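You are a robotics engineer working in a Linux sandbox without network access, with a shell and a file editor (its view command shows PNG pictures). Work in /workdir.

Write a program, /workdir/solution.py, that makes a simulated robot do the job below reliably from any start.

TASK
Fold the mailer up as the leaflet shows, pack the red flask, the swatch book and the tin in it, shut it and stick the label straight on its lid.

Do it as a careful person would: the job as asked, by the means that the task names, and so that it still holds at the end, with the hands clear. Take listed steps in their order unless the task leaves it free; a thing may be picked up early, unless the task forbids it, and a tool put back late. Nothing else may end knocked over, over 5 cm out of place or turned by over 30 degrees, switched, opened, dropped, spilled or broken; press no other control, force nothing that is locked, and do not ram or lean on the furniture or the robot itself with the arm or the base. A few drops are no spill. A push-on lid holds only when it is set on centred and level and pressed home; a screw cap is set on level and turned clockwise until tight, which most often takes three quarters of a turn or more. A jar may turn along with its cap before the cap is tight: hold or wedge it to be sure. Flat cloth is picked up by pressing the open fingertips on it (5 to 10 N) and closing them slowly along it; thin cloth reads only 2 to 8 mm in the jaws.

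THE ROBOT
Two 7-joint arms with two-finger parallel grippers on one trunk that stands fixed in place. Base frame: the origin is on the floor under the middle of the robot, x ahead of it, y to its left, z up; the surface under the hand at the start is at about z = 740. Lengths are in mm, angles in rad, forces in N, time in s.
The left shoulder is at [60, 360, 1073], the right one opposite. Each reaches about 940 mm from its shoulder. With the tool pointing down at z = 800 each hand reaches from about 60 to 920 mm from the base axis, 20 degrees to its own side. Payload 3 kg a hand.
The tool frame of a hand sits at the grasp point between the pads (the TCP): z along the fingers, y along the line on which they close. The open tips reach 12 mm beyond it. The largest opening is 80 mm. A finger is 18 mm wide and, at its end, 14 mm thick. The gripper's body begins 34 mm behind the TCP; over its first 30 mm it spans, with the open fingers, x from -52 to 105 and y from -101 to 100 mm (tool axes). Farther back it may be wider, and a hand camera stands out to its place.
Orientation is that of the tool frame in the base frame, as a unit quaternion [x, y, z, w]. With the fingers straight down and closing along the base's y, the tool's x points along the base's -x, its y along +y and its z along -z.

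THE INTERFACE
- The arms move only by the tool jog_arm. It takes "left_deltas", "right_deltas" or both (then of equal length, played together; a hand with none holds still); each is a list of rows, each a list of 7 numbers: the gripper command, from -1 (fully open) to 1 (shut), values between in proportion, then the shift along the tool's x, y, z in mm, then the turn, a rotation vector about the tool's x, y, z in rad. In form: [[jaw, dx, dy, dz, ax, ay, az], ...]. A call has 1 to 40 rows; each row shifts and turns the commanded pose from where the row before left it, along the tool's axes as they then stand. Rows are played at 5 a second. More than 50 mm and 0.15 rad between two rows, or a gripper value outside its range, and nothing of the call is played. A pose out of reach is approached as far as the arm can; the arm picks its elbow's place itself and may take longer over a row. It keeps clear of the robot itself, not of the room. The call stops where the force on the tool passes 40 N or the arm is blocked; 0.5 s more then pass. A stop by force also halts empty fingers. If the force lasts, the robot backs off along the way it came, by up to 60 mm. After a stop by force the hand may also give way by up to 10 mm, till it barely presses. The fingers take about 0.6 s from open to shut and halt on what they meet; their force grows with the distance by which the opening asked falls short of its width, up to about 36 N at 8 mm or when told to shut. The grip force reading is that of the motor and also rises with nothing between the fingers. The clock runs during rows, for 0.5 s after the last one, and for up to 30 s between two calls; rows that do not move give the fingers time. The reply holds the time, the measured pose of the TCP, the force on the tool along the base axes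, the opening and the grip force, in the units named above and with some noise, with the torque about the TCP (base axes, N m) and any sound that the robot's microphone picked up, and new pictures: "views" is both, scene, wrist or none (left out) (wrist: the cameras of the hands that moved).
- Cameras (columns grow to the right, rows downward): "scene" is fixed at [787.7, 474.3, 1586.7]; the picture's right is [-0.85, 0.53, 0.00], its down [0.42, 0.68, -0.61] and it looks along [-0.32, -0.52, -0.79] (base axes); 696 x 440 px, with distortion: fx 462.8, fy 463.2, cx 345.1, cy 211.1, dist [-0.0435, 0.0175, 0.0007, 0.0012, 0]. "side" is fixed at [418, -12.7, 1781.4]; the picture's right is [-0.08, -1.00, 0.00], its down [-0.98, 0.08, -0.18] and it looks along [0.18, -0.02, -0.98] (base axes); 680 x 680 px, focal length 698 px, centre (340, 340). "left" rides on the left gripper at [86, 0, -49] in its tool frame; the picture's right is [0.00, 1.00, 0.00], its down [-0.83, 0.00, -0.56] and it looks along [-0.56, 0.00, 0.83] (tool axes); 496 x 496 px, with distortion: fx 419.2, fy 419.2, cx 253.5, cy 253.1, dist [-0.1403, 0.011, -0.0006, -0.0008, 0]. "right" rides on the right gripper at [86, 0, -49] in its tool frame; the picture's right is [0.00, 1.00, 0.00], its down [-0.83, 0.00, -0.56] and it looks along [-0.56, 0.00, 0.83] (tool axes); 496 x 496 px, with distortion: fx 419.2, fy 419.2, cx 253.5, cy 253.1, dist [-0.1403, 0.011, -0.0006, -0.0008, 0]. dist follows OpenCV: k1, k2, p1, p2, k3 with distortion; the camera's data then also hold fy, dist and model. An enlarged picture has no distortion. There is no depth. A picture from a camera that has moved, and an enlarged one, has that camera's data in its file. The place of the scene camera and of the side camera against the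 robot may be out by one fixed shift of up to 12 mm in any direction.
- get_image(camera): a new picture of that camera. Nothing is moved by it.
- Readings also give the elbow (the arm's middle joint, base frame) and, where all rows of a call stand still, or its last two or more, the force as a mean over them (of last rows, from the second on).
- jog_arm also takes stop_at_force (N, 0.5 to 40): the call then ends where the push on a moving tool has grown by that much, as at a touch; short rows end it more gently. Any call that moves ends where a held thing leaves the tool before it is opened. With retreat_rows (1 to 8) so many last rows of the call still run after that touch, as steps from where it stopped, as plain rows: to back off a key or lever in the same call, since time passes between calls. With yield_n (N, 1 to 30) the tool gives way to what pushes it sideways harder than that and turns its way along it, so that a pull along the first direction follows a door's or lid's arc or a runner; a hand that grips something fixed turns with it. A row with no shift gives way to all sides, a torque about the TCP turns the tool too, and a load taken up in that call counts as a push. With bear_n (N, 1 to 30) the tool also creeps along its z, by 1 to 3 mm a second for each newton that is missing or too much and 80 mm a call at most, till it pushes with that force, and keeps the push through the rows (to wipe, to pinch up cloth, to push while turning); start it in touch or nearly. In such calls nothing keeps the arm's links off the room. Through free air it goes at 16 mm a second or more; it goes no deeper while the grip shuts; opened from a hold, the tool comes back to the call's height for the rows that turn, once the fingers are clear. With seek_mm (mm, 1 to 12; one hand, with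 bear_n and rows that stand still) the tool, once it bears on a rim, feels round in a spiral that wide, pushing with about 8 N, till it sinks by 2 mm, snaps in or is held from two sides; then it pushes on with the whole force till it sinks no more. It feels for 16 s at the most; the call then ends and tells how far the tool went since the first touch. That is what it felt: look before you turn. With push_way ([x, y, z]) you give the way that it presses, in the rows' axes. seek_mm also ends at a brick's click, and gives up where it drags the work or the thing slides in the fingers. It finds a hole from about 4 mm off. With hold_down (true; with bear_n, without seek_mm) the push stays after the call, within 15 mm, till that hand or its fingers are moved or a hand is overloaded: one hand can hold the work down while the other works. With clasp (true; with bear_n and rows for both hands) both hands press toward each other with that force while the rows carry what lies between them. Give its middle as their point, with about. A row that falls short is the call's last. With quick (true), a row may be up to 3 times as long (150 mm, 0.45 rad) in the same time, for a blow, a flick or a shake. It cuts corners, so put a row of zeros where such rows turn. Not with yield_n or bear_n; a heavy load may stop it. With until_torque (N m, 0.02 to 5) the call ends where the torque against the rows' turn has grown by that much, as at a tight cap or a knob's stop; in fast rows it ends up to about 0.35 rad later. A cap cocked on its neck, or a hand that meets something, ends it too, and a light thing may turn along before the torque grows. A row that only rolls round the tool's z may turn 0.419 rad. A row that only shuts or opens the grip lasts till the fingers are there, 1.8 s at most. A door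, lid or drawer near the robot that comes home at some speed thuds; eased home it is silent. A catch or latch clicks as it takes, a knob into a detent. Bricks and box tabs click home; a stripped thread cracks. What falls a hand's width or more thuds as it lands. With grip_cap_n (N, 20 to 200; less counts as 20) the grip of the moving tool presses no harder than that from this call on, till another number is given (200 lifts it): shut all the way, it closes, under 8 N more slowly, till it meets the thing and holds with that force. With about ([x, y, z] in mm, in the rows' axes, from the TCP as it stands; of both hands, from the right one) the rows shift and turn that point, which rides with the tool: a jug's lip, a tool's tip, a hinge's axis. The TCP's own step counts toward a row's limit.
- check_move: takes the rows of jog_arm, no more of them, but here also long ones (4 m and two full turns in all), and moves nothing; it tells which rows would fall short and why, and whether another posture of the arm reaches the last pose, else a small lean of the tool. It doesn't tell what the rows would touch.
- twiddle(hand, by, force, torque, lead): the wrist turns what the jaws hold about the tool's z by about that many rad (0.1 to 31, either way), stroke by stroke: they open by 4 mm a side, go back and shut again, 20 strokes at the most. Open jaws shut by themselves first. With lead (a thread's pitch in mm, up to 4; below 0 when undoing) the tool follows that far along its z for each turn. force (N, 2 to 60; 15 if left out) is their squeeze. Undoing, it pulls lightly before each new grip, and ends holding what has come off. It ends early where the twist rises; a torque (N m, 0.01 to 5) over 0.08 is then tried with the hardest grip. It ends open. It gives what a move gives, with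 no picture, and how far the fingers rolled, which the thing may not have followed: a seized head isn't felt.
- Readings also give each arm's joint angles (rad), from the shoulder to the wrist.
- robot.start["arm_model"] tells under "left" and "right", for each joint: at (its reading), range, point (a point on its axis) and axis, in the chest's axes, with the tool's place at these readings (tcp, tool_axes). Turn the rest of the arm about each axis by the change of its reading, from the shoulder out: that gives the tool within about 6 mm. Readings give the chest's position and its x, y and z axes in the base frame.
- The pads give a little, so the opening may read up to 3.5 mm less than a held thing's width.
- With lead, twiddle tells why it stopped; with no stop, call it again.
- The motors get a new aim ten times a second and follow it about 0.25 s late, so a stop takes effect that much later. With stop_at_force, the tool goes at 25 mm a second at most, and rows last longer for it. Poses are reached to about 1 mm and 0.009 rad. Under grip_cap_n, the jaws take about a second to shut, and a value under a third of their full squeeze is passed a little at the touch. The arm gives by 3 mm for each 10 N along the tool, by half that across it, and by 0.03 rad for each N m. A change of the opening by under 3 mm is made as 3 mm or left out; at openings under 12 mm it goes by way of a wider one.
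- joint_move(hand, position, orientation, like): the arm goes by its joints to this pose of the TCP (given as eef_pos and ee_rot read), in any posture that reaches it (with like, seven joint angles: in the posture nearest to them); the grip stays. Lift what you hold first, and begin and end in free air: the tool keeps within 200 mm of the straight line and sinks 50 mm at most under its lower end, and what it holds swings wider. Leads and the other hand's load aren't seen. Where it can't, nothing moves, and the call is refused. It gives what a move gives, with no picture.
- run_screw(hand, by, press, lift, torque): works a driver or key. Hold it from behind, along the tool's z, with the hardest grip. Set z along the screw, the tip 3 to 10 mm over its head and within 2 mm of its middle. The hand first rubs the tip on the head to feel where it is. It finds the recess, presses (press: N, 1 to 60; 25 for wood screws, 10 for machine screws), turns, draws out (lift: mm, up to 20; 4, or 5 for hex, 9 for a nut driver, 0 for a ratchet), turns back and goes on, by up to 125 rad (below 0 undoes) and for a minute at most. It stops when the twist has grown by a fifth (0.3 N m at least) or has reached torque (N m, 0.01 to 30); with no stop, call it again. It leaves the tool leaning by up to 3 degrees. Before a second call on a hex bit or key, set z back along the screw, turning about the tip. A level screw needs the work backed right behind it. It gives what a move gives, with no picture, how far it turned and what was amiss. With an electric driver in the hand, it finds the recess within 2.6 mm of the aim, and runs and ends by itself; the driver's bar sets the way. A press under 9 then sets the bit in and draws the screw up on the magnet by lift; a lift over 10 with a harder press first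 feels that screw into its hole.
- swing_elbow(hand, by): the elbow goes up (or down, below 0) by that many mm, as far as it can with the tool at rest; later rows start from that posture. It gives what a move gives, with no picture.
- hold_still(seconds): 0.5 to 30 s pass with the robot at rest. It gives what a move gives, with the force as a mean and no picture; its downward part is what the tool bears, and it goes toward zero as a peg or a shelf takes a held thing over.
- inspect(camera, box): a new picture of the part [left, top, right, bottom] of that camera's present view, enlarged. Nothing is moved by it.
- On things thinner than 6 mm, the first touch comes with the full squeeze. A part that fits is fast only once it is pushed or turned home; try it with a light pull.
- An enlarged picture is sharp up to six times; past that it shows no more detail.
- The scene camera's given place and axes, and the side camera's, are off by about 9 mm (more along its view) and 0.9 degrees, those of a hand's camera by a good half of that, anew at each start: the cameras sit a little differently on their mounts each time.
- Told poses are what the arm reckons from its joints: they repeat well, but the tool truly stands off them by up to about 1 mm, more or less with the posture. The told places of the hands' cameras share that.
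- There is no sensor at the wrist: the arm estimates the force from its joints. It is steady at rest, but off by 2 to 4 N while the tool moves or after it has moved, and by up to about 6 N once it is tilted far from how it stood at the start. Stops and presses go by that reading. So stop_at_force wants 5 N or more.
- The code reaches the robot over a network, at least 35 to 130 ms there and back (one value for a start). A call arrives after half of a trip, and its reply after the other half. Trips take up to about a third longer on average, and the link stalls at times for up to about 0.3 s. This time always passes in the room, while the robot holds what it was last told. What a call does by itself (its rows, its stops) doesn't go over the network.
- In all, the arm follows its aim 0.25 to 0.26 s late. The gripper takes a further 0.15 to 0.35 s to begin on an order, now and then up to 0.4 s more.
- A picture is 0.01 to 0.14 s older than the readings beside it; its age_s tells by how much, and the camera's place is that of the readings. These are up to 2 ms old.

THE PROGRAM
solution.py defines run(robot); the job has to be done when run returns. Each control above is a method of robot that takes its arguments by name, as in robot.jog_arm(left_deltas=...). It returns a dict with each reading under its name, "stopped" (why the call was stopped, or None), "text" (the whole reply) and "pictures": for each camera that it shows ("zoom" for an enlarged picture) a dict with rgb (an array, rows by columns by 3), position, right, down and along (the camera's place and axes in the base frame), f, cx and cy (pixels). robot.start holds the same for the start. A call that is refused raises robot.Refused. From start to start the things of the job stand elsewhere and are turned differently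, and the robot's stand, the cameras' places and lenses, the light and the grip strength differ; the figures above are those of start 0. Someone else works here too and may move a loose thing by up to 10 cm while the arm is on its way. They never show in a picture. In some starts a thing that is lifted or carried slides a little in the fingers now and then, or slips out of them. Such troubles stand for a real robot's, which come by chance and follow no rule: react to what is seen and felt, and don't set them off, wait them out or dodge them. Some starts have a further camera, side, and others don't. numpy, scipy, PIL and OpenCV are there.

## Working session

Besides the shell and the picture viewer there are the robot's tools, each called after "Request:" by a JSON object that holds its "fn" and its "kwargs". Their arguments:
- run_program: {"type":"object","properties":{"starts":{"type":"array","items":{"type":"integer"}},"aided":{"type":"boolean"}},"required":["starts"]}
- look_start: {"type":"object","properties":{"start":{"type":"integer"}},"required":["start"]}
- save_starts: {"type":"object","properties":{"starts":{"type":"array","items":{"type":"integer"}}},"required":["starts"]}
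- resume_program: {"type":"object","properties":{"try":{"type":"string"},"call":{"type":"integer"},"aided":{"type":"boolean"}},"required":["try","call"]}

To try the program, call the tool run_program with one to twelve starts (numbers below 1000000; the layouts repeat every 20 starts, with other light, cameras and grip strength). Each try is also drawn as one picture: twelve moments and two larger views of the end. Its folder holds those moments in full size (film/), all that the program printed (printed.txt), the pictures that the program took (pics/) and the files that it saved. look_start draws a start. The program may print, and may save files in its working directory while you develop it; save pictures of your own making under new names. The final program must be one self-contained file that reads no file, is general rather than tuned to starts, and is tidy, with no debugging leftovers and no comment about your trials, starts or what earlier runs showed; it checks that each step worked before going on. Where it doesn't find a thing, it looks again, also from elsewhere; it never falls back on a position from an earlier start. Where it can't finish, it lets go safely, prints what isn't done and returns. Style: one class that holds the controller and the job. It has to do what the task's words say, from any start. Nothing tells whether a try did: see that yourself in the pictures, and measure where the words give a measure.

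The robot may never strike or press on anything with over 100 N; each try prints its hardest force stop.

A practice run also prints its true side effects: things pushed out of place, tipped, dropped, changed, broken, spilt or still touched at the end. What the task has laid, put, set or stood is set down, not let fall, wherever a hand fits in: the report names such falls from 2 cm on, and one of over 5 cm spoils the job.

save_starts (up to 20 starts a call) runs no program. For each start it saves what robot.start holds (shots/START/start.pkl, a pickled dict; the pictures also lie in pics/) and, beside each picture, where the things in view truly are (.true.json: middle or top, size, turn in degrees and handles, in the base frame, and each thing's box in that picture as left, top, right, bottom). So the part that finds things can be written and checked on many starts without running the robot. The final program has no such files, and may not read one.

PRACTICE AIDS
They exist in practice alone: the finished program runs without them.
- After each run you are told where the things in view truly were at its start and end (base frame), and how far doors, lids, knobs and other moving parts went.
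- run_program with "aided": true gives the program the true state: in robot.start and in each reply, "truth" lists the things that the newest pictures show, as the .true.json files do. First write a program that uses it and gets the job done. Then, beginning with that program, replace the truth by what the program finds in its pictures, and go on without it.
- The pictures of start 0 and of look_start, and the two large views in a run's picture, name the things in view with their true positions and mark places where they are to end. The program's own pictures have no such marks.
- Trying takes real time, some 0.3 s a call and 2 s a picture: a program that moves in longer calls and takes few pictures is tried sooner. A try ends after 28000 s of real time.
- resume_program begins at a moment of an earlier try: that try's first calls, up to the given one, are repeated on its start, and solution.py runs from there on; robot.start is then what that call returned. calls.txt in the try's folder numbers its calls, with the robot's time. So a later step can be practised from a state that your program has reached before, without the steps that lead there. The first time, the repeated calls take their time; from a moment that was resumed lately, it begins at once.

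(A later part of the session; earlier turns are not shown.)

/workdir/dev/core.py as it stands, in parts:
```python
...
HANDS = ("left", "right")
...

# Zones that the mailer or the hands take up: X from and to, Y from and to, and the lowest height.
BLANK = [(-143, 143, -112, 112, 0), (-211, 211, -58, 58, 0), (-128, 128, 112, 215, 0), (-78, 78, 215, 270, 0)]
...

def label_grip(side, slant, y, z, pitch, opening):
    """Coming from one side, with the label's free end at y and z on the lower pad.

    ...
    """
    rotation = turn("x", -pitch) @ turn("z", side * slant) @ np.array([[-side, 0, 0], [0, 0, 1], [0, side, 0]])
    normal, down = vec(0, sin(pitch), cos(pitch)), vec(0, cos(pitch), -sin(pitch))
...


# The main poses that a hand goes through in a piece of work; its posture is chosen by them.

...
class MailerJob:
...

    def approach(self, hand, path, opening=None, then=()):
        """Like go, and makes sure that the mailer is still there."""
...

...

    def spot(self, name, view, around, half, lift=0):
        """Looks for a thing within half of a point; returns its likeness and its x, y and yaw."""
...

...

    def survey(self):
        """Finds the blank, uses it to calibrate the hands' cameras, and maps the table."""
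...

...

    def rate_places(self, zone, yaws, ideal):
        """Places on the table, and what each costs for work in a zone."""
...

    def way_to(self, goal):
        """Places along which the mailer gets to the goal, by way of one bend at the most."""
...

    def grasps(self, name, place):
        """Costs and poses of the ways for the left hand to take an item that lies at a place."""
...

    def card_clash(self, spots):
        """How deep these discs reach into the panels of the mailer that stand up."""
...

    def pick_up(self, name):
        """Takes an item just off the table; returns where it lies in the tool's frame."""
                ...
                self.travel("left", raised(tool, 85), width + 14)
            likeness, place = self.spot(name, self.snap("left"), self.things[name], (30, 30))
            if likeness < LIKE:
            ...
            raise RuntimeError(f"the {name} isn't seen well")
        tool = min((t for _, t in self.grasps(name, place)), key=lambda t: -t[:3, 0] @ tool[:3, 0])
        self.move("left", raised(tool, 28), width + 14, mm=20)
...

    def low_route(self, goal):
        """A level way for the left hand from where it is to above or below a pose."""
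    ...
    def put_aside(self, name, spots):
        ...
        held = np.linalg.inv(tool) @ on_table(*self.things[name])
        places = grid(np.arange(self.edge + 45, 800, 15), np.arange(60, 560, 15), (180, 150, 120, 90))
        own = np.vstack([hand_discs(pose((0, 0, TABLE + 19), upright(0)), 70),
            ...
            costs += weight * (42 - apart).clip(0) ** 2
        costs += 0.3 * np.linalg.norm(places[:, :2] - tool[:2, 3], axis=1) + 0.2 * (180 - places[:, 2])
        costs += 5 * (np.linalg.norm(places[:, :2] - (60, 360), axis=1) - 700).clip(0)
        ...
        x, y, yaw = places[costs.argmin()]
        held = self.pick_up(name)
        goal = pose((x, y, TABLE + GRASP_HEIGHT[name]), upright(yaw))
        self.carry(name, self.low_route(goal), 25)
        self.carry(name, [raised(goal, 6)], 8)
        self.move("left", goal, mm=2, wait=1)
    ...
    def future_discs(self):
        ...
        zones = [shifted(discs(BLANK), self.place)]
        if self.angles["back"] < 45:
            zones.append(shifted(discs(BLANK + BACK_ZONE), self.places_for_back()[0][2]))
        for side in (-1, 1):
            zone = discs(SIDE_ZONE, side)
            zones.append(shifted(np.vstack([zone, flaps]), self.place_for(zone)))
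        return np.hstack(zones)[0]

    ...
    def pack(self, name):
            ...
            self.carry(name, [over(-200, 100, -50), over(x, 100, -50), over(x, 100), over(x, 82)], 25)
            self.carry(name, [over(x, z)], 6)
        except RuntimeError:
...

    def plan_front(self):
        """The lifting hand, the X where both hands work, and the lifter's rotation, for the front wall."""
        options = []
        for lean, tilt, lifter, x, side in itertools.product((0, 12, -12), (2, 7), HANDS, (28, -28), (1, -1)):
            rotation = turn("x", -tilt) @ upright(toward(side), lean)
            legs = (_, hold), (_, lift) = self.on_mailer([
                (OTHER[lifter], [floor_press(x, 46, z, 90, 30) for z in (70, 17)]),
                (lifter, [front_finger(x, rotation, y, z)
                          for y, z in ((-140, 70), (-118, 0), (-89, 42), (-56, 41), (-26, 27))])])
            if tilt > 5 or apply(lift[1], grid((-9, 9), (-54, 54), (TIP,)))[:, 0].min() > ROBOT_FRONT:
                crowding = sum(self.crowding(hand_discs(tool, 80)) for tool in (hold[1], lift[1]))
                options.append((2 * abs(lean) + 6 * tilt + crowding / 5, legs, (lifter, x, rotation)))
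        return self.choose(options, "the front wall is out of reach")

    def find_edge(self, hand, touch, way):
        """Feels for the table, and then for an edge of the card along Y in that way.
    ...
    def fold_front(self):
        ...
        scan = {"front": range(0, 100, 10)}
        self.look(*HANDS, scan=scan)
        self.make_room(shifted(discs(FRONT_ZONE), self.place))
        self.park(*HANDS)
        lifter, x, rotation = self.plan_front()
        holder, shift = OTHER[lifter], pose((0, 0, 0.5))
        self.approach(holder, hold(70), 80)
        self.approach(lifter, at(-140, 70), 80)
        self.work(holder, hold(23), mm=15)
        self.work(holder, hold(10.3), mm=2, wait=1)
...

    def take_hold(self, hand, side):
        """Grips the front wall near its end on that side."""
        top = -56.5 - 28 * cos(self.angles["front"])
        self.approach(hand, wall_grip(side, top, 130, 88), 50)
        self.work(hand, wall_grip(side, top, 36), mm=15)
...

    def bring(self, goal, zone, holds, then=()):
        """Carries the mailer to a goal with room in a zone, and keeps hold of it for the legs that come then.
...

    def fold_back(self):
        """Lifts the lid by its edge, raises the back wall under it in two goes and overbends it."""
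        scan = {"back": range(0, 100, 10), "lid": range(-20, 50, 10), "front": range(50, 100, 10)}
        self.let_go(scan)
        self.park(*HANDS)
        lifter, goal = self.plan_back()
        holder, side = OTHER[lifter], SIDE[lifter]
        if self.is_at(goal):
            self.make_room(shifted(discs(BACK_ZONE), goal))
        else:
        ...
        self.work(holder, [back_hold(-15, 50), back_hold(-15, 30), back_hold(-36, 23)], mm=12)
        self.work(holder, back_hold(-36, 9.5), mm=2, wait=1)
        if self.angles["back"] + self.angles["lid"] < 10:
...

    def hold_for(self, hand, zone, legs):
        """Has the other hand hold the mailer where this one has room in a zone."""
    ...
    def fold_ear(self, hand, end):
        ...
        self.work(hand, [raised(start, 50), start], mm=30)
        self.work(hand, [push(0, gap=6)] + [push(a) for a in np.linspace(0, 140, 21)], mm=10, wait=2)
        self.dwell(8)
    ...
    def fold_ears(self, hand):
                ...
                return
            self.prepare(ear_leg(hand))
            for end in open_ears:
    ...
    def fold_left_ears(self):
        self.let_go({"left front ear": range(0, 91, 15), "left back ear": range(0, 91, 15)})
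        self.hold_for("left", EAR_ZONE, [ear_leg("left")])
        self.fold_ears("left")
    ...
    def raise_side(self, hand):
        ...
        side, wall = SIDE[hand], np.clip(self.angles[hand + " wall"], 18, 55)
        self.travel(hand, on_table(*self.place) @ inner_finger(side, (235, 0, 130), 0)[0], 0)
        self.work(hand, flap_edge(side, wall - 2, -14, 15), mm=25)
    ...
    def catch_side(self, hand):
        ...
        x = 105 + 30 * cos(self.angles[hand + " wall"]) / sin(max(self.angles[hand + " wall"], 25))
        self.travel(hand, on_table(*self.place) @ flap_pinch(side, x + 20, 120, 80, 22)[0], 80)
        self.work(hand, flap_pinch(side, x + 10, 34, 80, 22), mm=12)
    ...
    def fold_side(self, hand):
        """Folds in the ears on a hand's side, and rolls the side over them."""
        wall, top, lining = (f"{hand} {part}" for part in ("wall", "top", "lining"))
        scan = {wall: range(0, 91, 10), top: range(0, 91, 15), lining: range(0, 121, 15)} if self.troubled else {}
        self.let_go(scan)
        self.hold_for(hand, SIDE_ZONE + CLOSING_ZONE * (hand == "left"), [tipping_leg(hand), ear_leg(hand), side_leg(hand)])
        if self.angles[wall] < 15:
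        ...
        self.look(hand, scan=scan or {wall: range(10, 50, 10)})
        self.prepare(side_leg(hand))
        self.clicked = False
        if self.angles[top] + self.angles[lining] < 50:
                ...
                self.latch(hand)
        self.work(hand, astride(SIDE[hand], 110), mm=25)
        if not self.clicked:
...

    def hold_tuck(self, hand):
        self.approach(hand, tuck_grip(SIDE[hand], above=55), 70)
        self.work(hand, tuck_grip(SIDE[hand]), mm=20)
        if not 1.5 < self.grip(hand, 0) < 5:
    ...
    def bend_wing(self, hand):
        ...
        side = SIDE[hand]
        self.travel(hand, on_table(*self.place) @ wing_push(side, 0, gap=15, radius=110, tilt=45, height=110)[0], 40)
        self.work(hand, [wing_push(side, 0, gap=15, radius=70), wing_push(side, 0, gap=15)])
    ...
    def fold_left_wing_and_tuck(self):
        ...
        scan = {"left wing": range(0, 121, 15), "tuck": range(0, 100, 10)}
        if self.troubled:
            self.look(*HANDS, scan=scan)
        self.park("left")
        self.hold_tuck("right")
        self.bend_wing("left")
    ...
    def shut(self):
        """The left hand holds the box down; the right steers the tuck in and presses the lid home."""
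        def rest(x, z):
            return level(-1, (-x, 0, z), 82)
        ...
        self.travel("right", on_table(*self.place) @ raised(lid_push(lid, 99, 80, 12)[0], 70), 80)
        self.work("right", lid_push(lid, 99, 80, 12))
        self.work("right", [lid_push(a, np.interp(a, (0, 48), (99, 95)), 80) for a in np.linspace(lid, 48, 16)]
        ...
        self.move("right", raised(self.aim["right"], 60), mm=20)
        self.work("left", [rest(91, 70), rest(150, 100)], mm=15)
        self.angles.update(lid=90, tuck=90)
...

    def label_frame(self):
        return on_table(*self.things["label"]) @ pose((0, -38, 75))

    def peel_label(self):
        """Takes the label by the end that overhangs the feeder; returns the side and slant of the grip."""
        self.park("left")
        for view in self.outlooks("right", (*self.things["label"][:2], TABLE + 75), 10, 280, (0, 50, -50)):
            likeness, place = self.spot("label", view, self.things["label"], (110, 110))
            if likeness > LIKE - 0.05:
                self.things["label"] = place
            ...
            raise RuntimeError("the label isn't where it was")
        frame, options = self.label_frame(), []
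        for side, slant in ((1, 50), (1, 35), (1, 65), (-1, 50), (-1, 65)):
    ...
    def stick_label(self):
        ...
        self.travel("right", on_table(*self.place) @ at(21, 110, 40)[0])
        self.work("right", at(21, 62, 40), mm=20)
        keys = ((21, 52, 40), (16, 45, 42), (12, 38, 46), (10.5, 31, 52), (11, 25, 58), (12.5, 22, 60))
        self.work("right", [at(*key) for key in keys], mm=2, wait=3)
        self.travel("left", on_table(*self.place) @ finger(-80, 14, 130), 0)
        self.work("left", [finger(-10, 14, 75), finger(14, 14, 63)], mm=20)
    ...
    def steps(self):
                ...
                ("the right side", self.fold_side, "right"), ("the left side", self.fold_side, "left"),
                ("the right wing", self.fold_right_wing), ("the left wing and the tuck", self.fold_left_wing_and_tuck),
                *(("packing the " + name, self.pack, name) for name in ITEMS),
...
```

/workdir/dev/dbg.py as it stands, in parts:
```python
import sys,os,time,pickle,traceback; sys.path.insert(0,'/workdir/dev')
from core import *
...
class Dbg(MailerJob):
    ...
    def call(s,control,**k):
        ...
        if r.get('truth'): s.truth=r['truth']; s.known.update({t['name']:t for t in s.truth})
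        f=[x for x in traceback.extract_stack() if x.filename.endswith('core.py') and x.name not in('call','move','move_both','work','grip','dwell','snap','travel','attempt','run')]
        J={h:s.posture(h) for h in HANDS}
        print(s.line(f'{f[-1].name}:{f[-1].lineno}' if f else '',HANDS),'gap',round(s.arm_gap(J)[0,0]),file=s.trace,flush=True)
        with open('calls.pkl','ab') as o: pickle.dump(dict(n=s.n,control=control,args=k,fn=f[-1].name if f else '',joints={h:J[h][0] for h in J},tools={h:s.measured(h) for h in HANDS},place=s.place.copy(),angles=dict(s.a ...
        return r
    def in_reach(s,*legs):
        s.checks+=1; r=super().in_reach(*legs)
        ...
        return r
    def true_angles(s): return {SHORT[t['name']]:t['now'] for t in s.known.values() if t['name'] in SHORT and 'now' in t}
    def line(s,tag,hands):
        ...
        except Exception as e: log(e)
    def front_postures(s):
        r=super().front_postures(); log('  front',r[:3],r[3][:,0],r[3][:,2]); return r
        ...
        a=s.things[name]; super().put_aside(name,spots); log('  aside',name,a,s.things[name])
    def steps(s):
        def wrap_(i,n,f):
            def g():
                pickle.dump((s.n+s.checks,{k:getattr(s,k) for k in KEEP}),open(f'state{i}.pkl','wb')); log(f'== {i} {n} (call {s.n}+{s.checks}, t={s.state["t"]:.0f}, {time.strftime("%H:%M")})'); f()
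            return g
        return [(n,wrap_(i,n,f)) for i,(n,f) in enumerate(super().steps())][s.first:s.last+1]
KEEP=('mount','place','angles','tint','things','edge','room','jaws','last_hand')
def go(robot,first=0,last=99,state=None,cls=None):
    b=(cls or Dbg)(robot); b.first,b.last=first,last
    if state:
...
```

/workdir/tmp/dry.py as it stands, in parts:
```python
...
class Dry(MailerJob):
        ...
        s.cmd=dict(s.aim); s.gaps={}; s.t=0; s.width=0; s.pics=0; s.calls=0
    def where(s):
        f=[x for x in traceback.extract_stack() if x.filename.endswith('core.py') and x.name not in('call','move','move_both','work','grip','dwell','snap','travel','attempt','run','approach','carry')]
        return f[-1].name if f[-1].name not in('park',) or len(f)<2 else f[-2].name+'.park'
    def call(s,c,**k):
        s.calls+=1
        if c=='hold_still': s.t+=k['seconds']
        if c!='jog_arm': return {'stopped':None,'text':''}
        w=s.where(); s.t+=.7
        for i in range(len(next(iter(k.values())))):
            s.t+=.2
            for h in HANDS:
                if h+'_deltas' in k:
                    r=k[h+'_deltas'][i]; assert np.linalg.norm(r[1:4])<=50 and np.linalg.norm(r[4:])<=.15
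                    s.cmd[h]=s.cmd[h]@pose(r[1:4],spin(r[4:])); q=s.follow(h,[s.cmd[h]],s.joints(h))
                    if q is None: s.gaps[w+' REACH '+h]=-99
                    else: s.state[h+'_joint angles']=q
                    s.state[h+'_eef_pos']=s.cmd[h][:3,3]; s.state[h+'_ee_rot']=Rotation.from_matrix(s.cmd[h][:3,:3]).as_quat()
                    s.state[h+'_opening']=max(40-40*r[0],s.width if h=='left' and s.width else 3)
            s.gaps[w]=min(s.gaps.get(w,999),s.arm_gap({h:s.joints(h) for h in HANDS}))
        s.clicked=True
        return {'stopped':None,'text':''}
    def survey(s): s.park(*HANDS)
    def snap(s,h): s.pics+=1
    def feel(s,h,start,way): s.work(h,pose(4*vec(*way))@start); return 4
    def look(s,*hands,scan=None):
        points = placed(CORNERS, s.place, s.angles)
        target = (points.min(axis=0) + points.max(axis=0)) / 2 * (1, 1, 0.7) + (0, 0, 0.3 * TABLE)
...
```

```bash
cd /workdir; cat > dev/ed.py <<'EOF'
import glob,re,os
def P(f): return glob.glob(f'/workdir/src/{f}*')[0] if '/' not in f else f
def sub(f,a,b,n=1):
    f=P(f); s=open(f).read()
    if s.count(a)==0 or (n==1 and s.count(a)!=1): print('FAIL sub',f,s.count(a),repr(a[:70])); return
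    open(f,'w').write(s.replace(a,b))
def cut(f,a,b,new):
    f=P(f); s=open(f).read()
    try: i=s.index(a); j=s.index(b,i) if b else len(s)
    except ValueError: print('FAIL cut',f,repr(a[:50]),repr((b or '')[:50])); return
    open(f,'w').write(s[:i]+new+s[j:])
import atexit; atexit.register(lambda: os.system('/workdir/dev/mk; cd /workdir/dev; python -c "import core"'))
EOF
cat > tmp/e1.py <<'EOF'
import sys; sys.path.insert(0,'/workdir/dev')
from ed import *
cut('45','# The main poses that a hand',None,'''def label_lay(slant, y, z, pitch, opening=0):
    """The same grip over the lid of the shut box."""
    return posed(pose((22, -42, 56.3)), label_grip(slant, y, z, pitch, opening))[0]


def label_press(x, y, z):
    return level(-1, (x, y, z), 60)


def box_rest(x, z):
    """The left hand's fingers lying on the left side of the box."""
    return level(-1, (-x, 0, z), 82)


# The main poses that a hand goes through in a piece of work; its posture is chosen by them.

def back_paths(side):
    return ([back_hold(-25, 100), back_hold(-36, 17)],
            [raised(tuck_edge(side, 0, 0, 0, -12), 60), tuck_edge(side, 0, 0, 0, 0), lid_swing(6, 222),
             *map(lid_swing, (35, 70, 88, 102, 70, 40)), behind_lid(240, 30), behind_lid(136, 10),
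             back_push(100), back_push(155)])


def ear_start(side, end, wall):
    return ear_push(side, end, wall, 0, gap=6, radius=66 if end > 0 else 42)[0]


def ear_path(side, end):
    return [raised(ear_start(side, end, 80), 50)] + [ear_push(side, end, 80, angle) for angle in (0, 40, 90, 140)]


def tipping_path(side):
    return [tipped(side, angle) @ wall_grip(-side, -57.7, 36) for angle in (0, 30, 62, 30, 0)]


def side_path(side):
    return [inner_finger(side, (235, 0, 130), 0), flap_edge(side, 22, -14, 15), flap_edge(side, 70, 3, 22),
            flap_pinch(side, 102, 46, 56, 22), flap_pinch(side, 97, 27, 28, -8), astride(side, 25)]


def wing_path(side):
    return [wing_push(side, 0, gap=15, radius=110, tilt=45, height=110), wing_push(side, 0, gap=15, radius=70),
            wing_push(side, 80), wing_push(side, 161, 14.4)]


def tuck_path(side):
    return [tuck_grip(side, above=55), *[tuck_grip(side, 72), tuck_push(122)] * (side > 0), tuck_grip(side)]


def shutting_paths():
    return ([box_rest(130, 90), box_rest(91, 58)],
            [raised(lid_push(-13, 99, 80, 12)[0], 70), lid_push(0, 99, 80), lid_push(48, 95, 56), lid_push(90, 62, 56)])


def label_paths(slant):
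    return ([label_lay(slant, 21, 110, 40), label_lay(slant, 21, 52, 40), label_lay(slant, -80, 120, 40),
             label_lay(slant, 12.5, 22, 60)], [label_press(-80, 14, 130), label_press(14, 14, 58)])
''')
sub('45','''def label_grip(side, slant, y, z, pitch, opening):
    """Coming from one side, with''','''def label_grip(slant, y, z, pitch, opening):
    """Coming at a slant from the right, with''')
sub('45','''turn("z", side * slant) @ np.array([[-side, 0, 0], [0, 0, 1], [0, side, 0]])''','''turn("z", slant) @ np.array([[-1, 0, 0], [0, 0, 1], [0, 1, 0]])''')

cut('70','    def rate_places','    def way_to','''    def best_places(self, zone, ideal, spread):
        """Pairs of a cost and a place, turned by up to spread, for work in a zone: the best first, none alike."""
        yaws = ideal[2] + spread * np.linspace(-1, 1, 7)
        places = np.vstack([grid(np.arange(380, 681, 12), np.arange(-160, 261, 12), yaws), self.place])
        places[-1, 2] = ideal[2] + np.clip(wrap(self.place[2] - ideal[2]), -spread, spread)
        way = np.linalg.norm((places - self.place)[:, :2], axis=1) + 2 * np.abs(wrap(places[:, 2] - self.place[2]))
        costs = (self.crowding(shifted(np.vstack([zone, self.card_discs(8)]), places))
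                 + self.overhang(places, grid((-93, 93), (-57, 57)), 25)
                 + 0.002 * (((places - ideal) * (1, 0.7, 5)) ** 2).sum(axis=1) + 0.2 * way + 20 * (way > 4))
        best = []
        for _ in range(40):
            best.append((costs.min(), places[costs.argmin()]))
            costs[np.abs((places - best[-1][1]) * (1, 1, 3)).max(axis=1) < 35] = np.inf
        return best

    def places_for_back(self, hand):
        return self.best_places(discs(BACK_ZONE), vec(470, -50 * SIDE[hand], -90 - 42 * SIDE[hand]), 33)

    def plan_back(self):
        """The lifting hand and the place of the mailer for raising the back wall."""
        options = []
        for hand in HANDS:
            hold, lift = back_paths(SIDE[hand])
            options += [(cost, [(OTHER[hand], hold, [lift], on_table(*place))], (hand, place))
                        for cost, place in self.places_for_back(hand)]
        return self.choose(options, "there is no place for raising the back wall")

    def place_for(self, zone, works):
        """Where the mailer has to lie, with its lid away from the robot, for works in a zone."""
        return self.choose([(cost, [(*work, on_table(*place)) for work in works], place)
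                            for cost, place in self.best_places(zone, WORK_PLACE, 21)],
                           "there is no place for the work")

''')
sub('40','''# Zones that''','''WORK_PLACE = vec(550, 20, -90)         # where both arms reach all of the box best

# Zones that''')

cut('80','    def plan_front','    def find_edge','''    def plan_front(self):
        """The lifting hand, the X where both hands work, the lifter's rotation, and both paths."""
        frame, options = on_table(*self.place), []
        for lean, tilt, lifter, x, side in itertools.product((0, 12, -12), (2, 7), HANDS, (28, -28), (1, -1)):
            rotation = turn("x", -tilt) @ upright(toward(side), lean)
            hold = [floor_press(x, 46, z, 90, 30) for z in (70, 17)]
            lift = [front_finger(x, rotation, y, z) for y, z in ((-140, 70), (-118, 0), (-89, 42), (-26, 27))]
            if tilt > 5 or apply(frame @ lift[1], grid((-9, 9), (-54, 54), (TIP,)))[:, 0].min() > ROBOT_FRONT:
                crowding = sum(self.crowding(hand_discs(frame @ tool, 80)) for tool in (hold[1], lift[1]))
                options.append((2 * abs(lean) + 6 * tilt + crowding / 5, [(OTHER[lifter], hold, [lift], frame)],
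                                (lifter, x, rotation, hold, lift)))
        return self.choose(options, "the front wall is out of reach")

''')
sub('80','''        lifter, x, rotation = self.plan_front()
        holder, shift = OTHER[lifter], pose((0, 0, 0.5))
        self.approach(holder, hold(70), 80)
        self.approach(lifter, at(-140, 70), 80)
''','''        lifter, x, rotation, holding, lifting = self.plan_front()
        holder, shift = OTHER[lifter], pose((0, 0, 0.5))
        self.approach(holder, holding, 80, [lifting])
        self.work(holder, hold(30), mm=20)
        self.approach(lifter, lifting, 80)
''')
sub('80','''    def take_hold(self, hand, side):
        """Grips the front wall near its end on that side."""''','''    def take_hold(self, hand, side, path, then):
        """Grips the front wall near its end on that side, in a posture that suits the paths to come."""''')
sub('80','self.approach(hand, wall_grip(side, top, 130, 88), 50)','self.approach(hand, [wall_grip(side, top, 130, 88), *path], 50, then)')
cut('80','    def bring','    def fold_back','''    def bring(self, goal, zone, holds, after=(), then=()):
        """Carries the mailer to a goal with room in a zone, and keeps hold of it.

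        holds lists the hands and the sides that may be gripped.  At the goal, that hand will take the path
        after, and the other hand the paths then.
        """
        def carried(side, places):
            return [on_table(*place) @ wall_grip(side, -57.7, 39) for place in [self.place, *places]]

        way = self.way_to(goal)
        self.make_room(np.vstack([*shifted(self.card_discs(3), way), shifted(zone, goal)[0]]))
        self.park(*HANDS)
        here, there, options = on_table(*self.place), on_table(*goal), []
        then = [posed(np.linalg.inv(here) @ there, later) for later in then]
        for rank, (hand, side) in enumerate(holds):
            path = posed(np.linalg.inv(here), carried(side, way[1::3]) + posed(there, list(after)))
            options.append((10 * rank, [(hand, path, then, here)], (hand, side, path)))
        hand, side, path = self.choose(options, "the mailer can't be carried there")
        self.take_hold(hand, side, path, then)
        if not self.is_at(goal):
            self.move(hand, carried(side, way), mm=15, rad=0.08, loaded=True)
            self.place = np.r_[goal[:2], wrap(goal[2])]
            self.work(hand, wall_grip(side, -57.7, 36), mm=2, wait=1)

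    def set_at(self, goal, zone, scan):
        """Leaves the mailer standing free at a goal, with room in a zone."""
        if self.is_at(goal):
            self.make_room(shifted(zone, goal))
        else:
            self.bring(goal, zone, sorted(itertools.product(HANDS, (-1, 1)), key=lambda hold: (
                hold[1] * SIDE[hold[0]] * sin(self.place[2] + wrap(goal[2] - self.place[2]) / 2))))
            self.let_go(scan)
        self.park(*HANDS)

''')
cut('80','''        if self.is_at(goal):
            self.make_room(shifted(discs(BACK_ZONE), goal))''','''        self.work(holder, back_hold(-36, 9.5)''','''        self.set_at(goal, discs(BACK_ZONE), scan)
        holding, lifting = back_paths(side)
        self.approach(holder, holding, 80, [lifting])
        self.work(holder, [back_hold(-15, 50), back_hold(-15, 30)], mm=12)
        self.approach(lifter, lifting, 0)
        self.work(holder, back_hold(-36, 23), mm=12)
''')
cut('80','    def hold_for','''        self.work(hand, [push(0, gap=6)] + ''','''    def hold_for(self, hand, zone, after, then):
        """Has the other hand hold the mailer where this one has room in a zone and reaches the paths then."""
        spots, holder = discs(zone, SIDE[hand]), OTHER[hand]
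        self.park(*HANDS)
        self.bring(self.place_for(spots, [(holder, after, then)]), spots, [(holder, SIDE[holder])], after, then)

    def fold_ear(self, hand, end):
        side, name = SIDE[hand], "back" if end > 0 else "front"

        def push(angle, **options):
            return ear_push(side, end, self.angles[name], angle, **options)[0]

        start = ear_start(side, end, self.angles[name])
        self.work(hand, [raised(start, 50), start], mm=30)
''')
sub('80','self.prepare(ear_leg(hand))','self.go(hand, [step for end in open_ears for step in ear_path(SIDE[hand], end)], 80)')
sub('80','[ear_leg("left")])','tipping_path(-1)[:1], [ear_path(-1, -1) + ear_path(-1, 1)])')
sub('80','self.travel(hand, on_table(*self.place) @ inner_finger(side, (235, 0, 130), 0)[0], 0)','self.go(hand, side_path(side))')
sub('80','self.travel(hand, on_table(*self.place) @ flap_pinch(side, x + 20, 120, 80, 22)[0], 80)','self.go(hand, [flap_pinch(side, x + 20, 120, 80, 22), *side_path(side)[3:]])')
sub('80','SIDE_ZONE + CLOSING_ZONE * (hand == "left"), [tipping_leg(hand), ear_leg(hand), side_leg(hand)])','SIDE_ZONE, tipping_path(side), [ear_path(side, -1) + ear_path(side, 1), side_path(side)])')
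sub('80','        self.prepare(side_leg(hand))\n','')
sub('80','wall, top, lining = (f"{hand} {part}" for part in ("wall", "top", "lining"))','side, (wall, top, lining) = SIDE[hand], (f"{hand} {part}" for part in ("wall", "top", "lining"))')
sub('80','astride(SIDE[hand], 110)','astride(side, 110)')

cut('85','    def hold_tuck','''        self.work(hand, tuck_grip(SIDE[hand]), mm=20)''','''    def place_box(self):
        """Sets the box where the hands reach its lid for all that is left to do."""
        self.let_go({})
        self.park(*HANDS)
        (rest, push), (lay, press) = shutting_paths(), label_paths(50)
        works = [("right", lay, [press]), ("right", tuck_path(1), [wing_path(-1)]),
                 ("left", tuck_path(-1), [wing_path(1)]), ("left", rest, [push])]
        self.set_at(self.place_for(discs(CLOSING_ZONE), works), discs(CLOSING_ZONE), {})

    def hold_tuck(self, hand):
        self.approach(hand, tuck_path(SIDE[hand]), 70, [wing_path(-SIDE[hand])])
''')
sub('85','self.travel(hand, on_table(*self.place) @ wing_push(side, 0, gap=15, radius=110, tilt=45, height=110)[0], 40)','self.go(hand, wing_path(side), then=[tuck_path(1)] * (hand == "left"))')
sub('85','''        self.look(*HANDS, scan=scan)
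        if self.angles["right wing"] < 75:
            self.park''','''        self.let_go(scan)
        if self.angles["right wing"] < 75:
            self.park''')
sub('85','''        if self.troubled:
            self.look(*HANDS, scan=scan)
''','''        self.let_go(scan)
''')
cut('85','        def rest(x, z):','''        self.work("right", lid_push(lid, 99, 80, 12))''','''        scan, (resting, pushing) = {"lid": range(-20, 101, 10)}, shutting_paths()
        self.look(*HANDS, scan=scan)
        self.park("right")
        self.approach("left", resting, 60, [pushing])
        self.work("left", box_rest(91, 68))
        lid = self.angles["lid"]
        self.go("right", [raised(lid_push(lid, 99, 80, 12)[0], 70), *pushing[1:]], 80)
        self.work("left", box_rest(91, 52), mm=1.5, wait=2)
''')
sub('85','[rest(91, 70), rest(150, 100)]','[box_rest(91, 70), box_rest(150, 100)]')
cut('85','    def label_frame','        self.park("left")\n        for view','''    def peel_label(self):
        """Takes the label by the end that overhangs the feeder; returns the slant of the grip."""
        def at(y, z, opening=30):
            return label_grip(slant, y, z, 40, opening)

''')
cut('85','        frame, options = self.label_frame(), []','''        self.work("right", at(21, 62, 40), mm=20)''','''        frame, options = on_table(*place) @ pose((0, -38, 75)), []
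        for slant in (50, 35, 65):
            path, (lay, press) = [at(-30, 90), at(-25, -3), at(4, 13)], label_paths(slant)
            depth = self.overlaps(hand_discs(frame @ path[1][0], 30))["fixed"]
            options.append((3 * abs(slant - 50) + 3 * max(depth + 10, 0) ** 2,
                            [("right", path, (), frame), ("right", lay, [press], on_table(*self.place))], (slant, path)))
        slant, path = self.choose(options, "the label is out of reach")
        self.travel("right", path, frame=frame)
        self.move("right", at(-25, -3), frame=frame, mm=25)
        self.move("right", at(0, -3), frame=frame, mm=8, wait=1)
        self.move("right", [at(0.5, 4), at(2, 9), at(4, 13)], frame=frame, mm=2, wait=1)
        self.move("right", [at(4, 13, w) for w in np.linspace(30, 0, 11)], frame=frame, wait=5)
        self.move("right", [at(9, 28, 0), at(20, 45, 0), at(25, 90, 0)], frame=frame, mm=3, wait=1)
        return slant

    def stick_label(self):
        """Lays the label on the lid, where the left hand holds it as the right lets go, and presses it."""
        def at(*key):
            return label_lay(slant, *key)

        slant = self.peel_label()
        laying, pressing = label_paths(slant)
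        self.go("right", laying, then=[pressing])
''')
sub('85','self.travel("left", on_table(*self.place) @ finger(-80, 14, 130), 0)','self.go("left", pressing, 0)')
sub('85','finger(','label_press(',0)
sub('90','''("the right wing", self.fold_right_wing), ("the left''','''("placing the box", self.place_box), ("the right wing", self.fold_right_wing),
                ("the left''')

cut('75','    def grasps','    def card_clash','''    def grasps(self, name):
        """Costs and poses of the ways for the left hand to take an item."""
        (x, y, yaw), options = self.things[name], []
        for angle in range(0, 360, 30 if name == "tin" else 180):
            tool = on_table(x, y, yaw + 90 + angle) @ pose((12 * (name != "tin"), 0, GRASP_HEIGHT[name]), upright(0))
            spots = hand_discs(tool, 2 * ITEMS[name][0] + 14)
            cost = sum((0.5 if other in ITEMS else 3) * max(depth + 6, 0) ** 2
                       for other, depth in self.overlaps(spots).items() if other != name)
            options.append((cost + 3 * self.card_clash(spots) ** 2 + 15 * (name == "red flask" and angle > 0)
                            + 0.05 * abs(wrap(heading(tool[:3, 0]) - 160)), tool))
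        return options

''')
cut('75','    def pick_up','''            likeness, place = self.spot(name, self.snap("left"), self.things[name], (30, 30))''','''    def pick_up(self, name, onward):
        """Takes an item just off the table; returns where it lies in the tool's frame.

        onward lists the poses that it is to be carried through.
        """
        def path(tool):
            return [raised(tool, 85), tool, *self.low_route(raised(tool, 26), onward[0]), *onward]

        width = 2 * ITEMS[name][0]
        self.park("right")
        for _ in range(4):
            tool = self.choose([(cost, [("left", path(tool))], tool) for cost, tool in self.grasps(name)],
                               f"the {name} is out of reach")
            self.travel("left", path(tool), width + 14)
''')
sub('75','self.grasps(name, place)), key','self.grasps(name)), key')
cut('75','    def low_route','''        places = grid(np.arange(self.edge + 45''','''    def low_route(self, start, goal):
        """A level way for the left hand from a pose to above or below another."""
        return [raised(tool, start[2, 3] - tool[2, 3]) for tool in self.route("left", start, goal)]

    def put_aside(self, name, spots):
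        """Moves an item to a free place, away from these discs and from where the mailer will be."""
        others = {other: place for other, place in self.things.items() if other != name}
''')
sub('75','places[:, :2] - tool[:2, 3]','places[:, :2] - kept[name][:2]')
sub('75','        held = self.pick_up(name)\n','')
sub('75','''        self.carry(name, self.low_route(goal), 25)
''','''        held = self.pick_up(name, [goal])
        self.carry(name, self.low_route(self.aim["left"], goal), 25)
''')
cut('75','''        if self.angles["back"] < 45:''','''        return np.hstack(zones)''','''        if self.angles["back"] < 45:
            _, place = min((self.places_for_back(hand)[0] for hand in HANDS), key=lambda option: option[0])
            zones.append(shifted(discs(BLANK + BACK_ZONE), place))
        for zone in (discs(SIDE_ZONE, side) for side in (-1, 1)):
            zones.append(shifted(np.vstack([zone, flaps]), self.best_places(zone, WORK_PLACE, 21)[0][1]))
''')
cut('75','''        self.pick_up(name)
        self.things.pop(name)''','''            self.carry(name, [over(x, z)], 6)''','''        start = apply(np.linalg.inv(frame), (*self.things[name][:2], 0))
        onward = [over(min(start[0], -230), 45, start[1]), over(-230, 45, -50), over(-200, 100, -50),
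                  over(x, 100, -50), over(x, 100), over(x, 82)]
        self.pick_up(name, onward)
        self.things.pop(name)
        try:
            self.carry(name, self.low_route(self.aim["left"], onward[0]) + onward[1:2], 25)
            self.carry(name, onward[2:], 25)
''')
f=P('75'); s=open(f).read(); open(f,'w').write(re.sub(r'\bover\(','at(',s))
EOF
python tmp/e1.py; python -m pyflakes dev/core.py 2>&1 | head
```

```text
python3.13: No module named pyflakes
```

```bash
cd /workdir; cat > tmp/e2.py <<'EOF'
import sys; sys.path.insert(0,'/workdir/dev')
from ed import *
D='/workdir/dev/dbg.py'
sub(D,"'travel','attempt','run')]","'travel','attempt','run','go','g','carry')]")
sub(D,"""'gap',round(s.arm_gap(J)[0,0]),""","""control[:3],'gap',round(s.arm_gap('left',J['left'],J['right'])[0,0]),""")
cut(D,'    def in_reach','    def true_angles','''    def travel(s,hand,path,opening=None,then=(),frame=np.eye(4)):
        super().travel(hand,path,opening,then,frame)
        d=apart(s.aim[hand],s.measured(hand)); print('   travel',hand,'strain %.0f'%s.strain,'off %.1f %.3f'%d,s.posture(hand)[0],file=s.trace,flush=True)
        if s.strain>120: log(f'  strain[{s.n}] {hand} {s.strain:.0f}',traceback.extract_stack()[-3].name)
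    def plan(s,hand,path,then=(),frame=np.eye(4)):
        r=super().plan(hand,path,then,frame)
        if traceback.extract_stack()[-2].line.startswith('postures, first'): s.strain=r[0]
        return r
''')
cut(D,'    def front_postures','    def find_edge','''    def plan_front(s):
        r=super().plan_front(); log('  front',r[:2],r[2][:,0],r[2][:,2]); return r
    def bring(s,goal,*a):
        p=s.place; super().bring(goal,*a); log('  bring',p.round(),'->',goal.round(),s.holder)
''')
cut(D,'    def steps(s)','def go(','''    def steps(s):
        def wrap_(i,n,f,*a):
            def g():
                if not s.troubled: pickle.dump((s.n,{k:getattr(s,k) for k in KEEP}),open(f'state{i}.pkl','wb'))
                log(f'== {i} {n} (call {s.n}, t={s.state["t"]:.0f}, {time.strftime("%H:%M")})'); f(*a)
            return g
        return [(st[0],wrap_(i,*st)) for i,st in enumerate(super().steps())][s.first:s.last+1]
KEEP=('mount','place','angles','tint','things','edge','room','jaws','last_hand','holder','aim')
''')
cut('/workdir/tmp/dry.py','    def where','    def survey','''    def where(s):
        f=[x for x in traceback.extract_stack() if x.filename.endswith('core.py') and x.name not in('call','move','go','work','grip','dwell','snap','travel','attempt','run','approach','carry')]
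        return f[-1].name if f[-1].name not in('park',) or len(f)<2 else f[-2].name+'.park'
    def put(s,h,w):
        q,ok=s.follow(h,s.cmd[h],s.posture(h)); r=s.arms[h]['ranges']
        if not ok[0] or (q[0]<r[:,0]-(np.arange(7)==3)*.3).any() or (q[0]>r[:,1]).any(): s.gaps[w+' REACH '+h]=-99
        s.state[h+'_joint angles']=q[0]
        s.state[h+'_eef_pos']=s.cmd[h][:3,3]; s.state[h+'_ee_rot']=Rotation.from_matrix(s.cmd[h][:3,:3]).as_quat()
        s.gaps[w]=min(s.gaps.get(w,999),s.arm_gap('left',s.posture('left'),s.posture('right'))[0,0])
    def call(s,c,**k):
        s.calls+=1; w=s.where()
        if c=='hold_still': s.t+=k['seconds']
        if c=='joint_move':
            h=k['hand']; s.t+=3.5; s.cmd[h]=pose(k['position'],Rotation.from_quat(k['orientation']).as_matrix()); s.state[h+'_joint angles']=k['like']; s.put(h,w)
        if c!='jog_arm': return {'stopped':None,'text':''}
        s.t+=.7; h=next(iter(k))[:-7]
        for r in k[h+'_deltas']:
            s.t+=.2; assert np.linalg.norm(r[1:4])<=50 and np.linalg.norm(r[4:])<=.15
            s.cmd[h]=s.cmd[h]@pose(r[1:4],spin(r[4:])); s.put(h,w)
            s.state[h+'_opening']=max(40-40*r[0],s.width if h=='left' and s.width else 3)
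        s.clicked=True
        return {'stopped':None,'text':''}
    def plan(s,hand,path,then=(),frame=np.eye(4)):
        r=super().plan(hand,path,then,frame)
        if traceback.extract_stack()[-2].line.startswith('postures, first') and r[0]>80: s.gaps['strain '+s.where()]=-min(r[0],999)
        return r
''')
cut('/workdir/tmp/dry.py','    def approach','    def spot','''    def approach(s,*a): s.go(*a); s.pics+=1
''')
sub('/workdir/tmp/dry.py','def pick_up(s,n): s.width=2*ITEMS[n][0]; return super().pick_up(n)','def pick_up(s,n,o): s.width=2*ITEMS[n][0]; return super().pick_up(n,o)')
sub('/workdir/tmp/dry.py','for i,(n,f) in','for i,(n,*f) in')
sub('/workdir/tmp/dry.py','s.attempt(f)','s.attempt(*f)')
sub('/workdir/tmp/dry.py','(i in(2,3,4,5))','(i in(2,3,4,5,6))')
sub('/workdir/tmp/dry.py','if v<30','if v<20')
EOF
python tmp/e2.py; export OMP_NUM_THREADS=1 OPENBLAS_NUM_THREADS=1; timeout 500 python tmp/dry.py 0 2>&1 | tail -20
```

```text
0 2:[560. -28. -48.] 3:[560. -28. -97.] 3{'outlooks REACH left': -99} 4:[512. -28. -97.] 4{'outlooks REACH right': -99} 5:[512. -28. -97.] 6:[524. -64. -83.] | T 952 pics 63 calls 343 cpu 26
```

```bash
cd /workdir; cat > solution.py <<'EOF'
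import sys; sys.path.insert(0,'/workdir/dev')
from dbg import *
def run(robot): go(robot)
EOF
cp solution.py dev/wrapper.py
export OMP_NUM_THREADS=1 OPENBLAS_NUM_THREADS=1; (timeout 280 python tmp/dry.py 1 2 5 7 2>&1 | tail -20) & (timeout 280 python tmp/dry.py 10 12 13 16 19 2>&1 | tail -20); wait
```

```text
    s.gaps={}; s.attempt(*f); bad={k:round(v) for k,v in s.gaps.items() if v<20}
               ~~~~~~~~~^^^^
  File "/workdir/dev/core.py", line 1775, in attempt
    step(*arguments)
    ~~~~^^^^^^^^^^^^
  File "/workdir/tmp/dry.py", line 55, in pack
    def pack(s,n): super().pack(n); s.width=0
                   ~~~~~~~~~~~~^^^
  File "/workdir/dev/core.py", line 1333, in pack
    self.pick_up(name, onward)
    ~~~~~~~~~~~~^^^^^^^^^^^^^^
  File "/workdir/tmp/dry.py", line 53, in pick_up
    def pick_up(s,n,o): s.width=2*ITEMS[n][0]; return super().pick_up(n,o)
                                                      ~~~~~~~~~~~~~~~^^^^^
  File "/workdir/dev/core.py", line 1244, in pick_up
    tool = self.choose([(cost, [("left", path(tool))], tool) for cost, tool in self.grasps(name)],
                       f"the {name} is out of reach")
  File "/workdir/dev/core.py", line 702, in choose
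    raise RuntimeError(failure)
RuntimeError: the tin is out of reach
10 aside tin aside red flask aside swatch book 2:[ 572. -124.  -26.] 3:[560. -76. -83.] 4:[608.  68. -83.] 5:[584.  32. -83.] 6:[524. -76. -83.] | T 1035 pics 66 calls 383 cpu 34
12 2:[440.  56. -26.] 3:[512.   8. -97.] aside swatch book 4:[ 524.  152. -104.] 5:[524.  56. -90.] 6:[428. -64. -76.]  9{'strain pick_up': -82}  11{'strain pick_up': -192}  13{'strain peel_label': -86, 'strain stick_label': -142} | T 988 pics 64 calls 358 cpu 21
13 aside red flask aside tin 2:[584.  32. -48.] 3:[584.  32. -83.] 3{'outlooks REACH left': -99} 4:[608.  80. -90.] 5:[572.  68. -90.] 6:[560.  20. -90.]  12{'outlooks': 15} | T 1007 pics 65 calls 371 cpu 27
16 aside red flask 2:[452.  20. -15.] 3:[524.  56. -90.] 4:[ 536.  164. -104.] 5:[500. 104. -97.] 6:[500. -52. -83.] | T 992 pics 64 calls 358 cpu 20
19 2:[488. -40. -26.] 3:[512. -28. -83.] 4:[572.  92. -90.] 5:[572.  80. -90.] 6:[560.  32. -90.]  12{'outlooks': 13} | T 968 pics 63 calls 346 cpu 21
```

```bash
cd /workdir; cat > tmp/t1.py <<'EOF'
import sys; sys.path.insert(0,'/workdir/tmp')
from dry import *
class D(Dry):
    def report(s,t): print('TROUBLE',t,s.place,s.things,s.o)
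    def pick_up(s,n,o):
        for c,t in s.grasps(n):
            p=[raised(t,85),t,*s.low_route(raised(t,26),o[0]),*o]
            if n=='tin': print(round(c),t[:3,3],round(heading(t[:3,0])),[s.plan('left',p[:k])[0].round() for k in (1,2,len(p)-len(o),len(p)-len(o)+2,len(p))])
        return super().pick_up(n,o)
    def withdraw(s): pass
for st in map(int,sys.argv[1:]):
    try: print(st,D(st).job())
    except RuntimeError: pass
EOF
export OMP_NUM_THREADS=1 OPENBLAS_NUM_THREADS=1; python tmp/t1.py 1 2 > tmp/o1 & python tmp/t1.py 5 7 > tmp/o2; wait; grep -B12 TROUBLE tmp/o1 tmp/o2 | cut -c1-400; grep -h '2:\[' tmp/o1 tmp/o2 | cut -c1-300
```

```text
tmp/o2-4 [278. 299. 759.] 90 [np.float64(inf), np.float64(inf), np.float64(inf), np.float64(inf), np.float64(inf)]
tmp/o2-2 [278. 299. 759.] 120 [np.float64(inf), np.float64(inf), np.float64(inf), np.float64(inf), np.float64(inf)]
tmp/o2-0 [278. 299. 759.] 150 [np.float64(inf), np.float64(inf), np.float64(inf), np.float64(inf), np.float64(inf)]
tmp/o2-1 [278. 299. 759.] 180 [np.float64(inf), np.float64(inf), np.float64(inf), np.float64(inf), np.float64(inf)]
tmp/o2-2 [278. 299. 759.] -150 [np.float64(inf), np.float64(inf), np.float64(inf), np.float64(inf), np.float64(inf)]
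tmp/o2-4 [278. 299. 759.] -120 [np.float64(inf), np.float64(inf), np.float64(inf), np.float64(inf), np.float64(inf)]
tmp/o2-6 [278. 299. 759.] -90 [np.float64(inf), np.float64(inf), np.float64(inf), np.float64(inf), np.float64(inf)]
tmp/o2-7 [278. 299. 759.] -60 [np.float64(inf), np.float64(inf), np.float64(inf), np.float64(inf), np.float64(inf)]
tmp/o2-8 [278. 299. 759.] -30 [np.float64(inf), np.float64(inf), np.float64(inf), np.float64(inf), np.float64(inf)]
tmp/o2-8 [278. 299. 759.] 0 [np.float64(inf), np.float64(inf), np.float64(inf), np.float64(inf), np.float64(inf)]
tmp/o2-6 [278. 299. 759.] 30 [np.float64(inf), np.float64(inf), np.float64(inf), np.float64(inf), np.float64(inf)]
tmp/o2-5 [278. 299. 759.] 60 [np.float64(inf), np.float64(inf), np.float64(inf), np.float64(inf), np.float64(inf)]
tmp/o2:TROUBLE the tin is out of reach [ 452. -112.  -90.] {'tin': array([278., 299.,   0.]), 'label': array([ 510., -332.,  283.])} ['', '', '2:[404. -64. -26.]', '3:[464. -28. -83.]', 'aside red flask', '4:[ 536.   92. -104.]', 'aside red flask', '5:[536.  56. -90.]', '6:[ 452. -112.  -90.]', '', '', '', '']
1 2:[428. -52. -15.] 3:[488. -40. -83.] aside tin 4:[ 548.  176. -104.] 5:[548.  56. -97.] 6:[476. -64. -90.]  13{'strain stick_label': -94}
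2 aside red flask aside tin 2:[428. -52. -26.] 3:[500. -28. -83.] 4:[512.  -4. -83.] 5:[548. -52. -90.] 6:[464. -52. -90.]  11{'strain pick_up': -90}  13{'strain stick_label': -127}
TROUBLE the tin is out of reach [ 452. -112.  -90.] {'tin': array([278., 299.,   0.]), 'label': array([ 510., -332.,  283.])} ['', '', '2:[404. -64. -26.]', '3:[464. -28. -83.]', 'aside red flask', '4:[ 536.   92. -104.]', 'aside red flask', '5:[536.  56. -90.]', '6:[ 452. -112.  -90.]', '', '', '',
7 aside red flask 2:[440. -16. -15.] 2{'strain pick_up': -132} 3:[536. -16. -90.] 3{'outlooks REACH left': -99} aside swatch book 4:[500. 104. -83.] 4{'outlooks REACH right': -99} 5:[524.  44. -90.] 6:[488. -76. -90.]  9{'strain pick_up': -141}
```

```bash
cd /workdir; cat > tmp/t2.py <<'EOF'
import sys; sys.path.insert(0,'/workdir/tmp')
from dry import *
j=Dry(0); j.park(*HANDS)
for z in (1005,920,844,759):
    print(z)
    for y in (100,200,300,400,500):
        o=[]
        for x in (220,250,280,310,340,370,400):
            t=pose((x,y,z),upright(150)); p=j.postures_for('left',t); p,ok=j.follow('left',t,p); l=ok*j.leeway('left',p); o.append(l.max())
        print(y,np.round(np.array(o)*10), p[l.argmax()]*10)
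EOF
python tmp/t2.py; python - <<'EOF'
import json,glob
for n in ('red flask','swatch book','tin'):
    o=[]
    for s in range(20):
        for f in glob.glob(f'/workdir/shots/{s}/pics/*scene.true.json'):
            d=json.load(open(f)); d=d if isinstance(d,list) else d.get('things',d)
            o+=[(s,)+tuple(round(v) for v in t['centre'][:2]) for t in d if t['name']==n]
    print(n,o)
EOF
```

```text
1005
100 [ 7.  8.  9. 11. 13. 15. 17.] [-7. -9. 12. 25.  9. 12. -6.]
200 [ 0.  2.  3.  5.  7.  9. 12.] [-7. -9. 11. 26.  9. 12. -8.]
300 [-4. -2. -0.  2.  4.  7.  9.] [ 12. -10. -10.  27.  -9.  13.   3.]
400 [-4. -2. -0.  2.  4.  7.  9.] [ 10. -11. -11.  27. -10.  14.   1.]
500 [-0.  1.  3.  5.  7.  9. 12.] [  9. -12. -11.  26. -10.  14.  -1.]
920
100 [ 4.  5.  7.  8. 10. 12. 14.] [-8. -8. 15. 25. 10. 10. -6.]
200 [-4. -2.  0.  2.  4.  7.  9.] [ 17.  -8. -13.  27. -10.  10.   6.]
300 [-11.  -7.  -4.  -2.   1.   4.   7.] [ 13.  -9. -13.  28. -11.  11.   4.]
400 [-11.  -7.  -4.  -1.   1.   4.   7.] [ 11. -11. -13.  28. -12.  12.   2.]
500 [-5. -3. -0.  2.  4.  7. 10.] [  9. -11. -14.  27. -12.  13.  -1.]
844
100 [ 4.  5.  7.  8. 10. 12. 14.] [ 23.  -7. -18.  25. -11.   7.   9.]
200 [-4. -2.  0.  2.  5.  7. 10.] [ 19.  -7. -17.  27. -12.   8.   7.]
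300 [-11.  -7.  -4.  -1.   2.   5.   7.] [ 15.  -9. -16.  28. -13.   9.   5.]
400 [-12.  -8.  -4.  -1.   2.   4.   7.] [ 12. -10. -16.  28. -14.  10.   3.]
500 [-6. -3. -1.  2.  5.  7. 10.] [ 10. -11. -17.  27. -14.  11.  -0.]
759
100 [ 7.  8. 10. 11. 13. 15. 17.] [-14.  -7.  23.  25.  12.   5.  -7.]
200 [ 2.  4.  5.  7.  8. 11. 13.] [ 22.  -9. -20.  26. -15.   8.   9.]
300 [ 3. -0.  2.  4.  6.  8. 10.] [ 19.  -7. -21.  27. -15.   6.   7.]
400 [ 2. -0.  2.  4.  6.  8. 10.] [ 16.  -8. -21.  27. -16.   7.   4.]
500 [ 1.  3.  4.  6.  8. 10. 12.] [ 13.  -9. -20.  26. -16.   8.   1.]
red flask [(0, 471, 275), (1, 381, 247), (2, 492, 134), (3, 393, 159), (4, 437, 214), (5, 476, 262), (6, 372, 249), (7, 307, 224), (8, 326, 192), (9, 348, 179), (10, 461, 173), (11, 548, 296), (12, 389, 490), (13, 508, 267), (14, 250, 207), (15, 578, 169), (16, 509, 312), (17, 538, 257), (18, 513, 276), (19, 392, 253)]
swatch book [(0, 657, 255), (1, 419, 427), (2, 478, 263), (3, 437, 349), (4, 513, 75), (5, 535, 368), (6, 538, 309), (7, 574, 287), (8, 539, 206), (9, 406, 342), (10, 682, 219), (11, 666, 191), (12, 501, 354), (13, 584, 389), (14, 314, 291), (15, 379, 303), (16, 512, 443), (17, 334, 380), (18, 590, 340), (19, 707, 218)]
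tin [(0, 552, 272), (1, 575, 234), (2, 306, 137), (3, 550, 257), (4, 394, 128), (5, 277, 300), (6, 430, 347), (7, 411, 366), (8, 553, 74), (9, 611, 352), (10, 599, 242), (11, 761, 270), (12, 329, 327), (13, 742, 284), (14, 362, 210), (15, 633, 291), (16, 400, 291), (17, 549, 364), (18, 415, 385), (19, 562, 371)]
```

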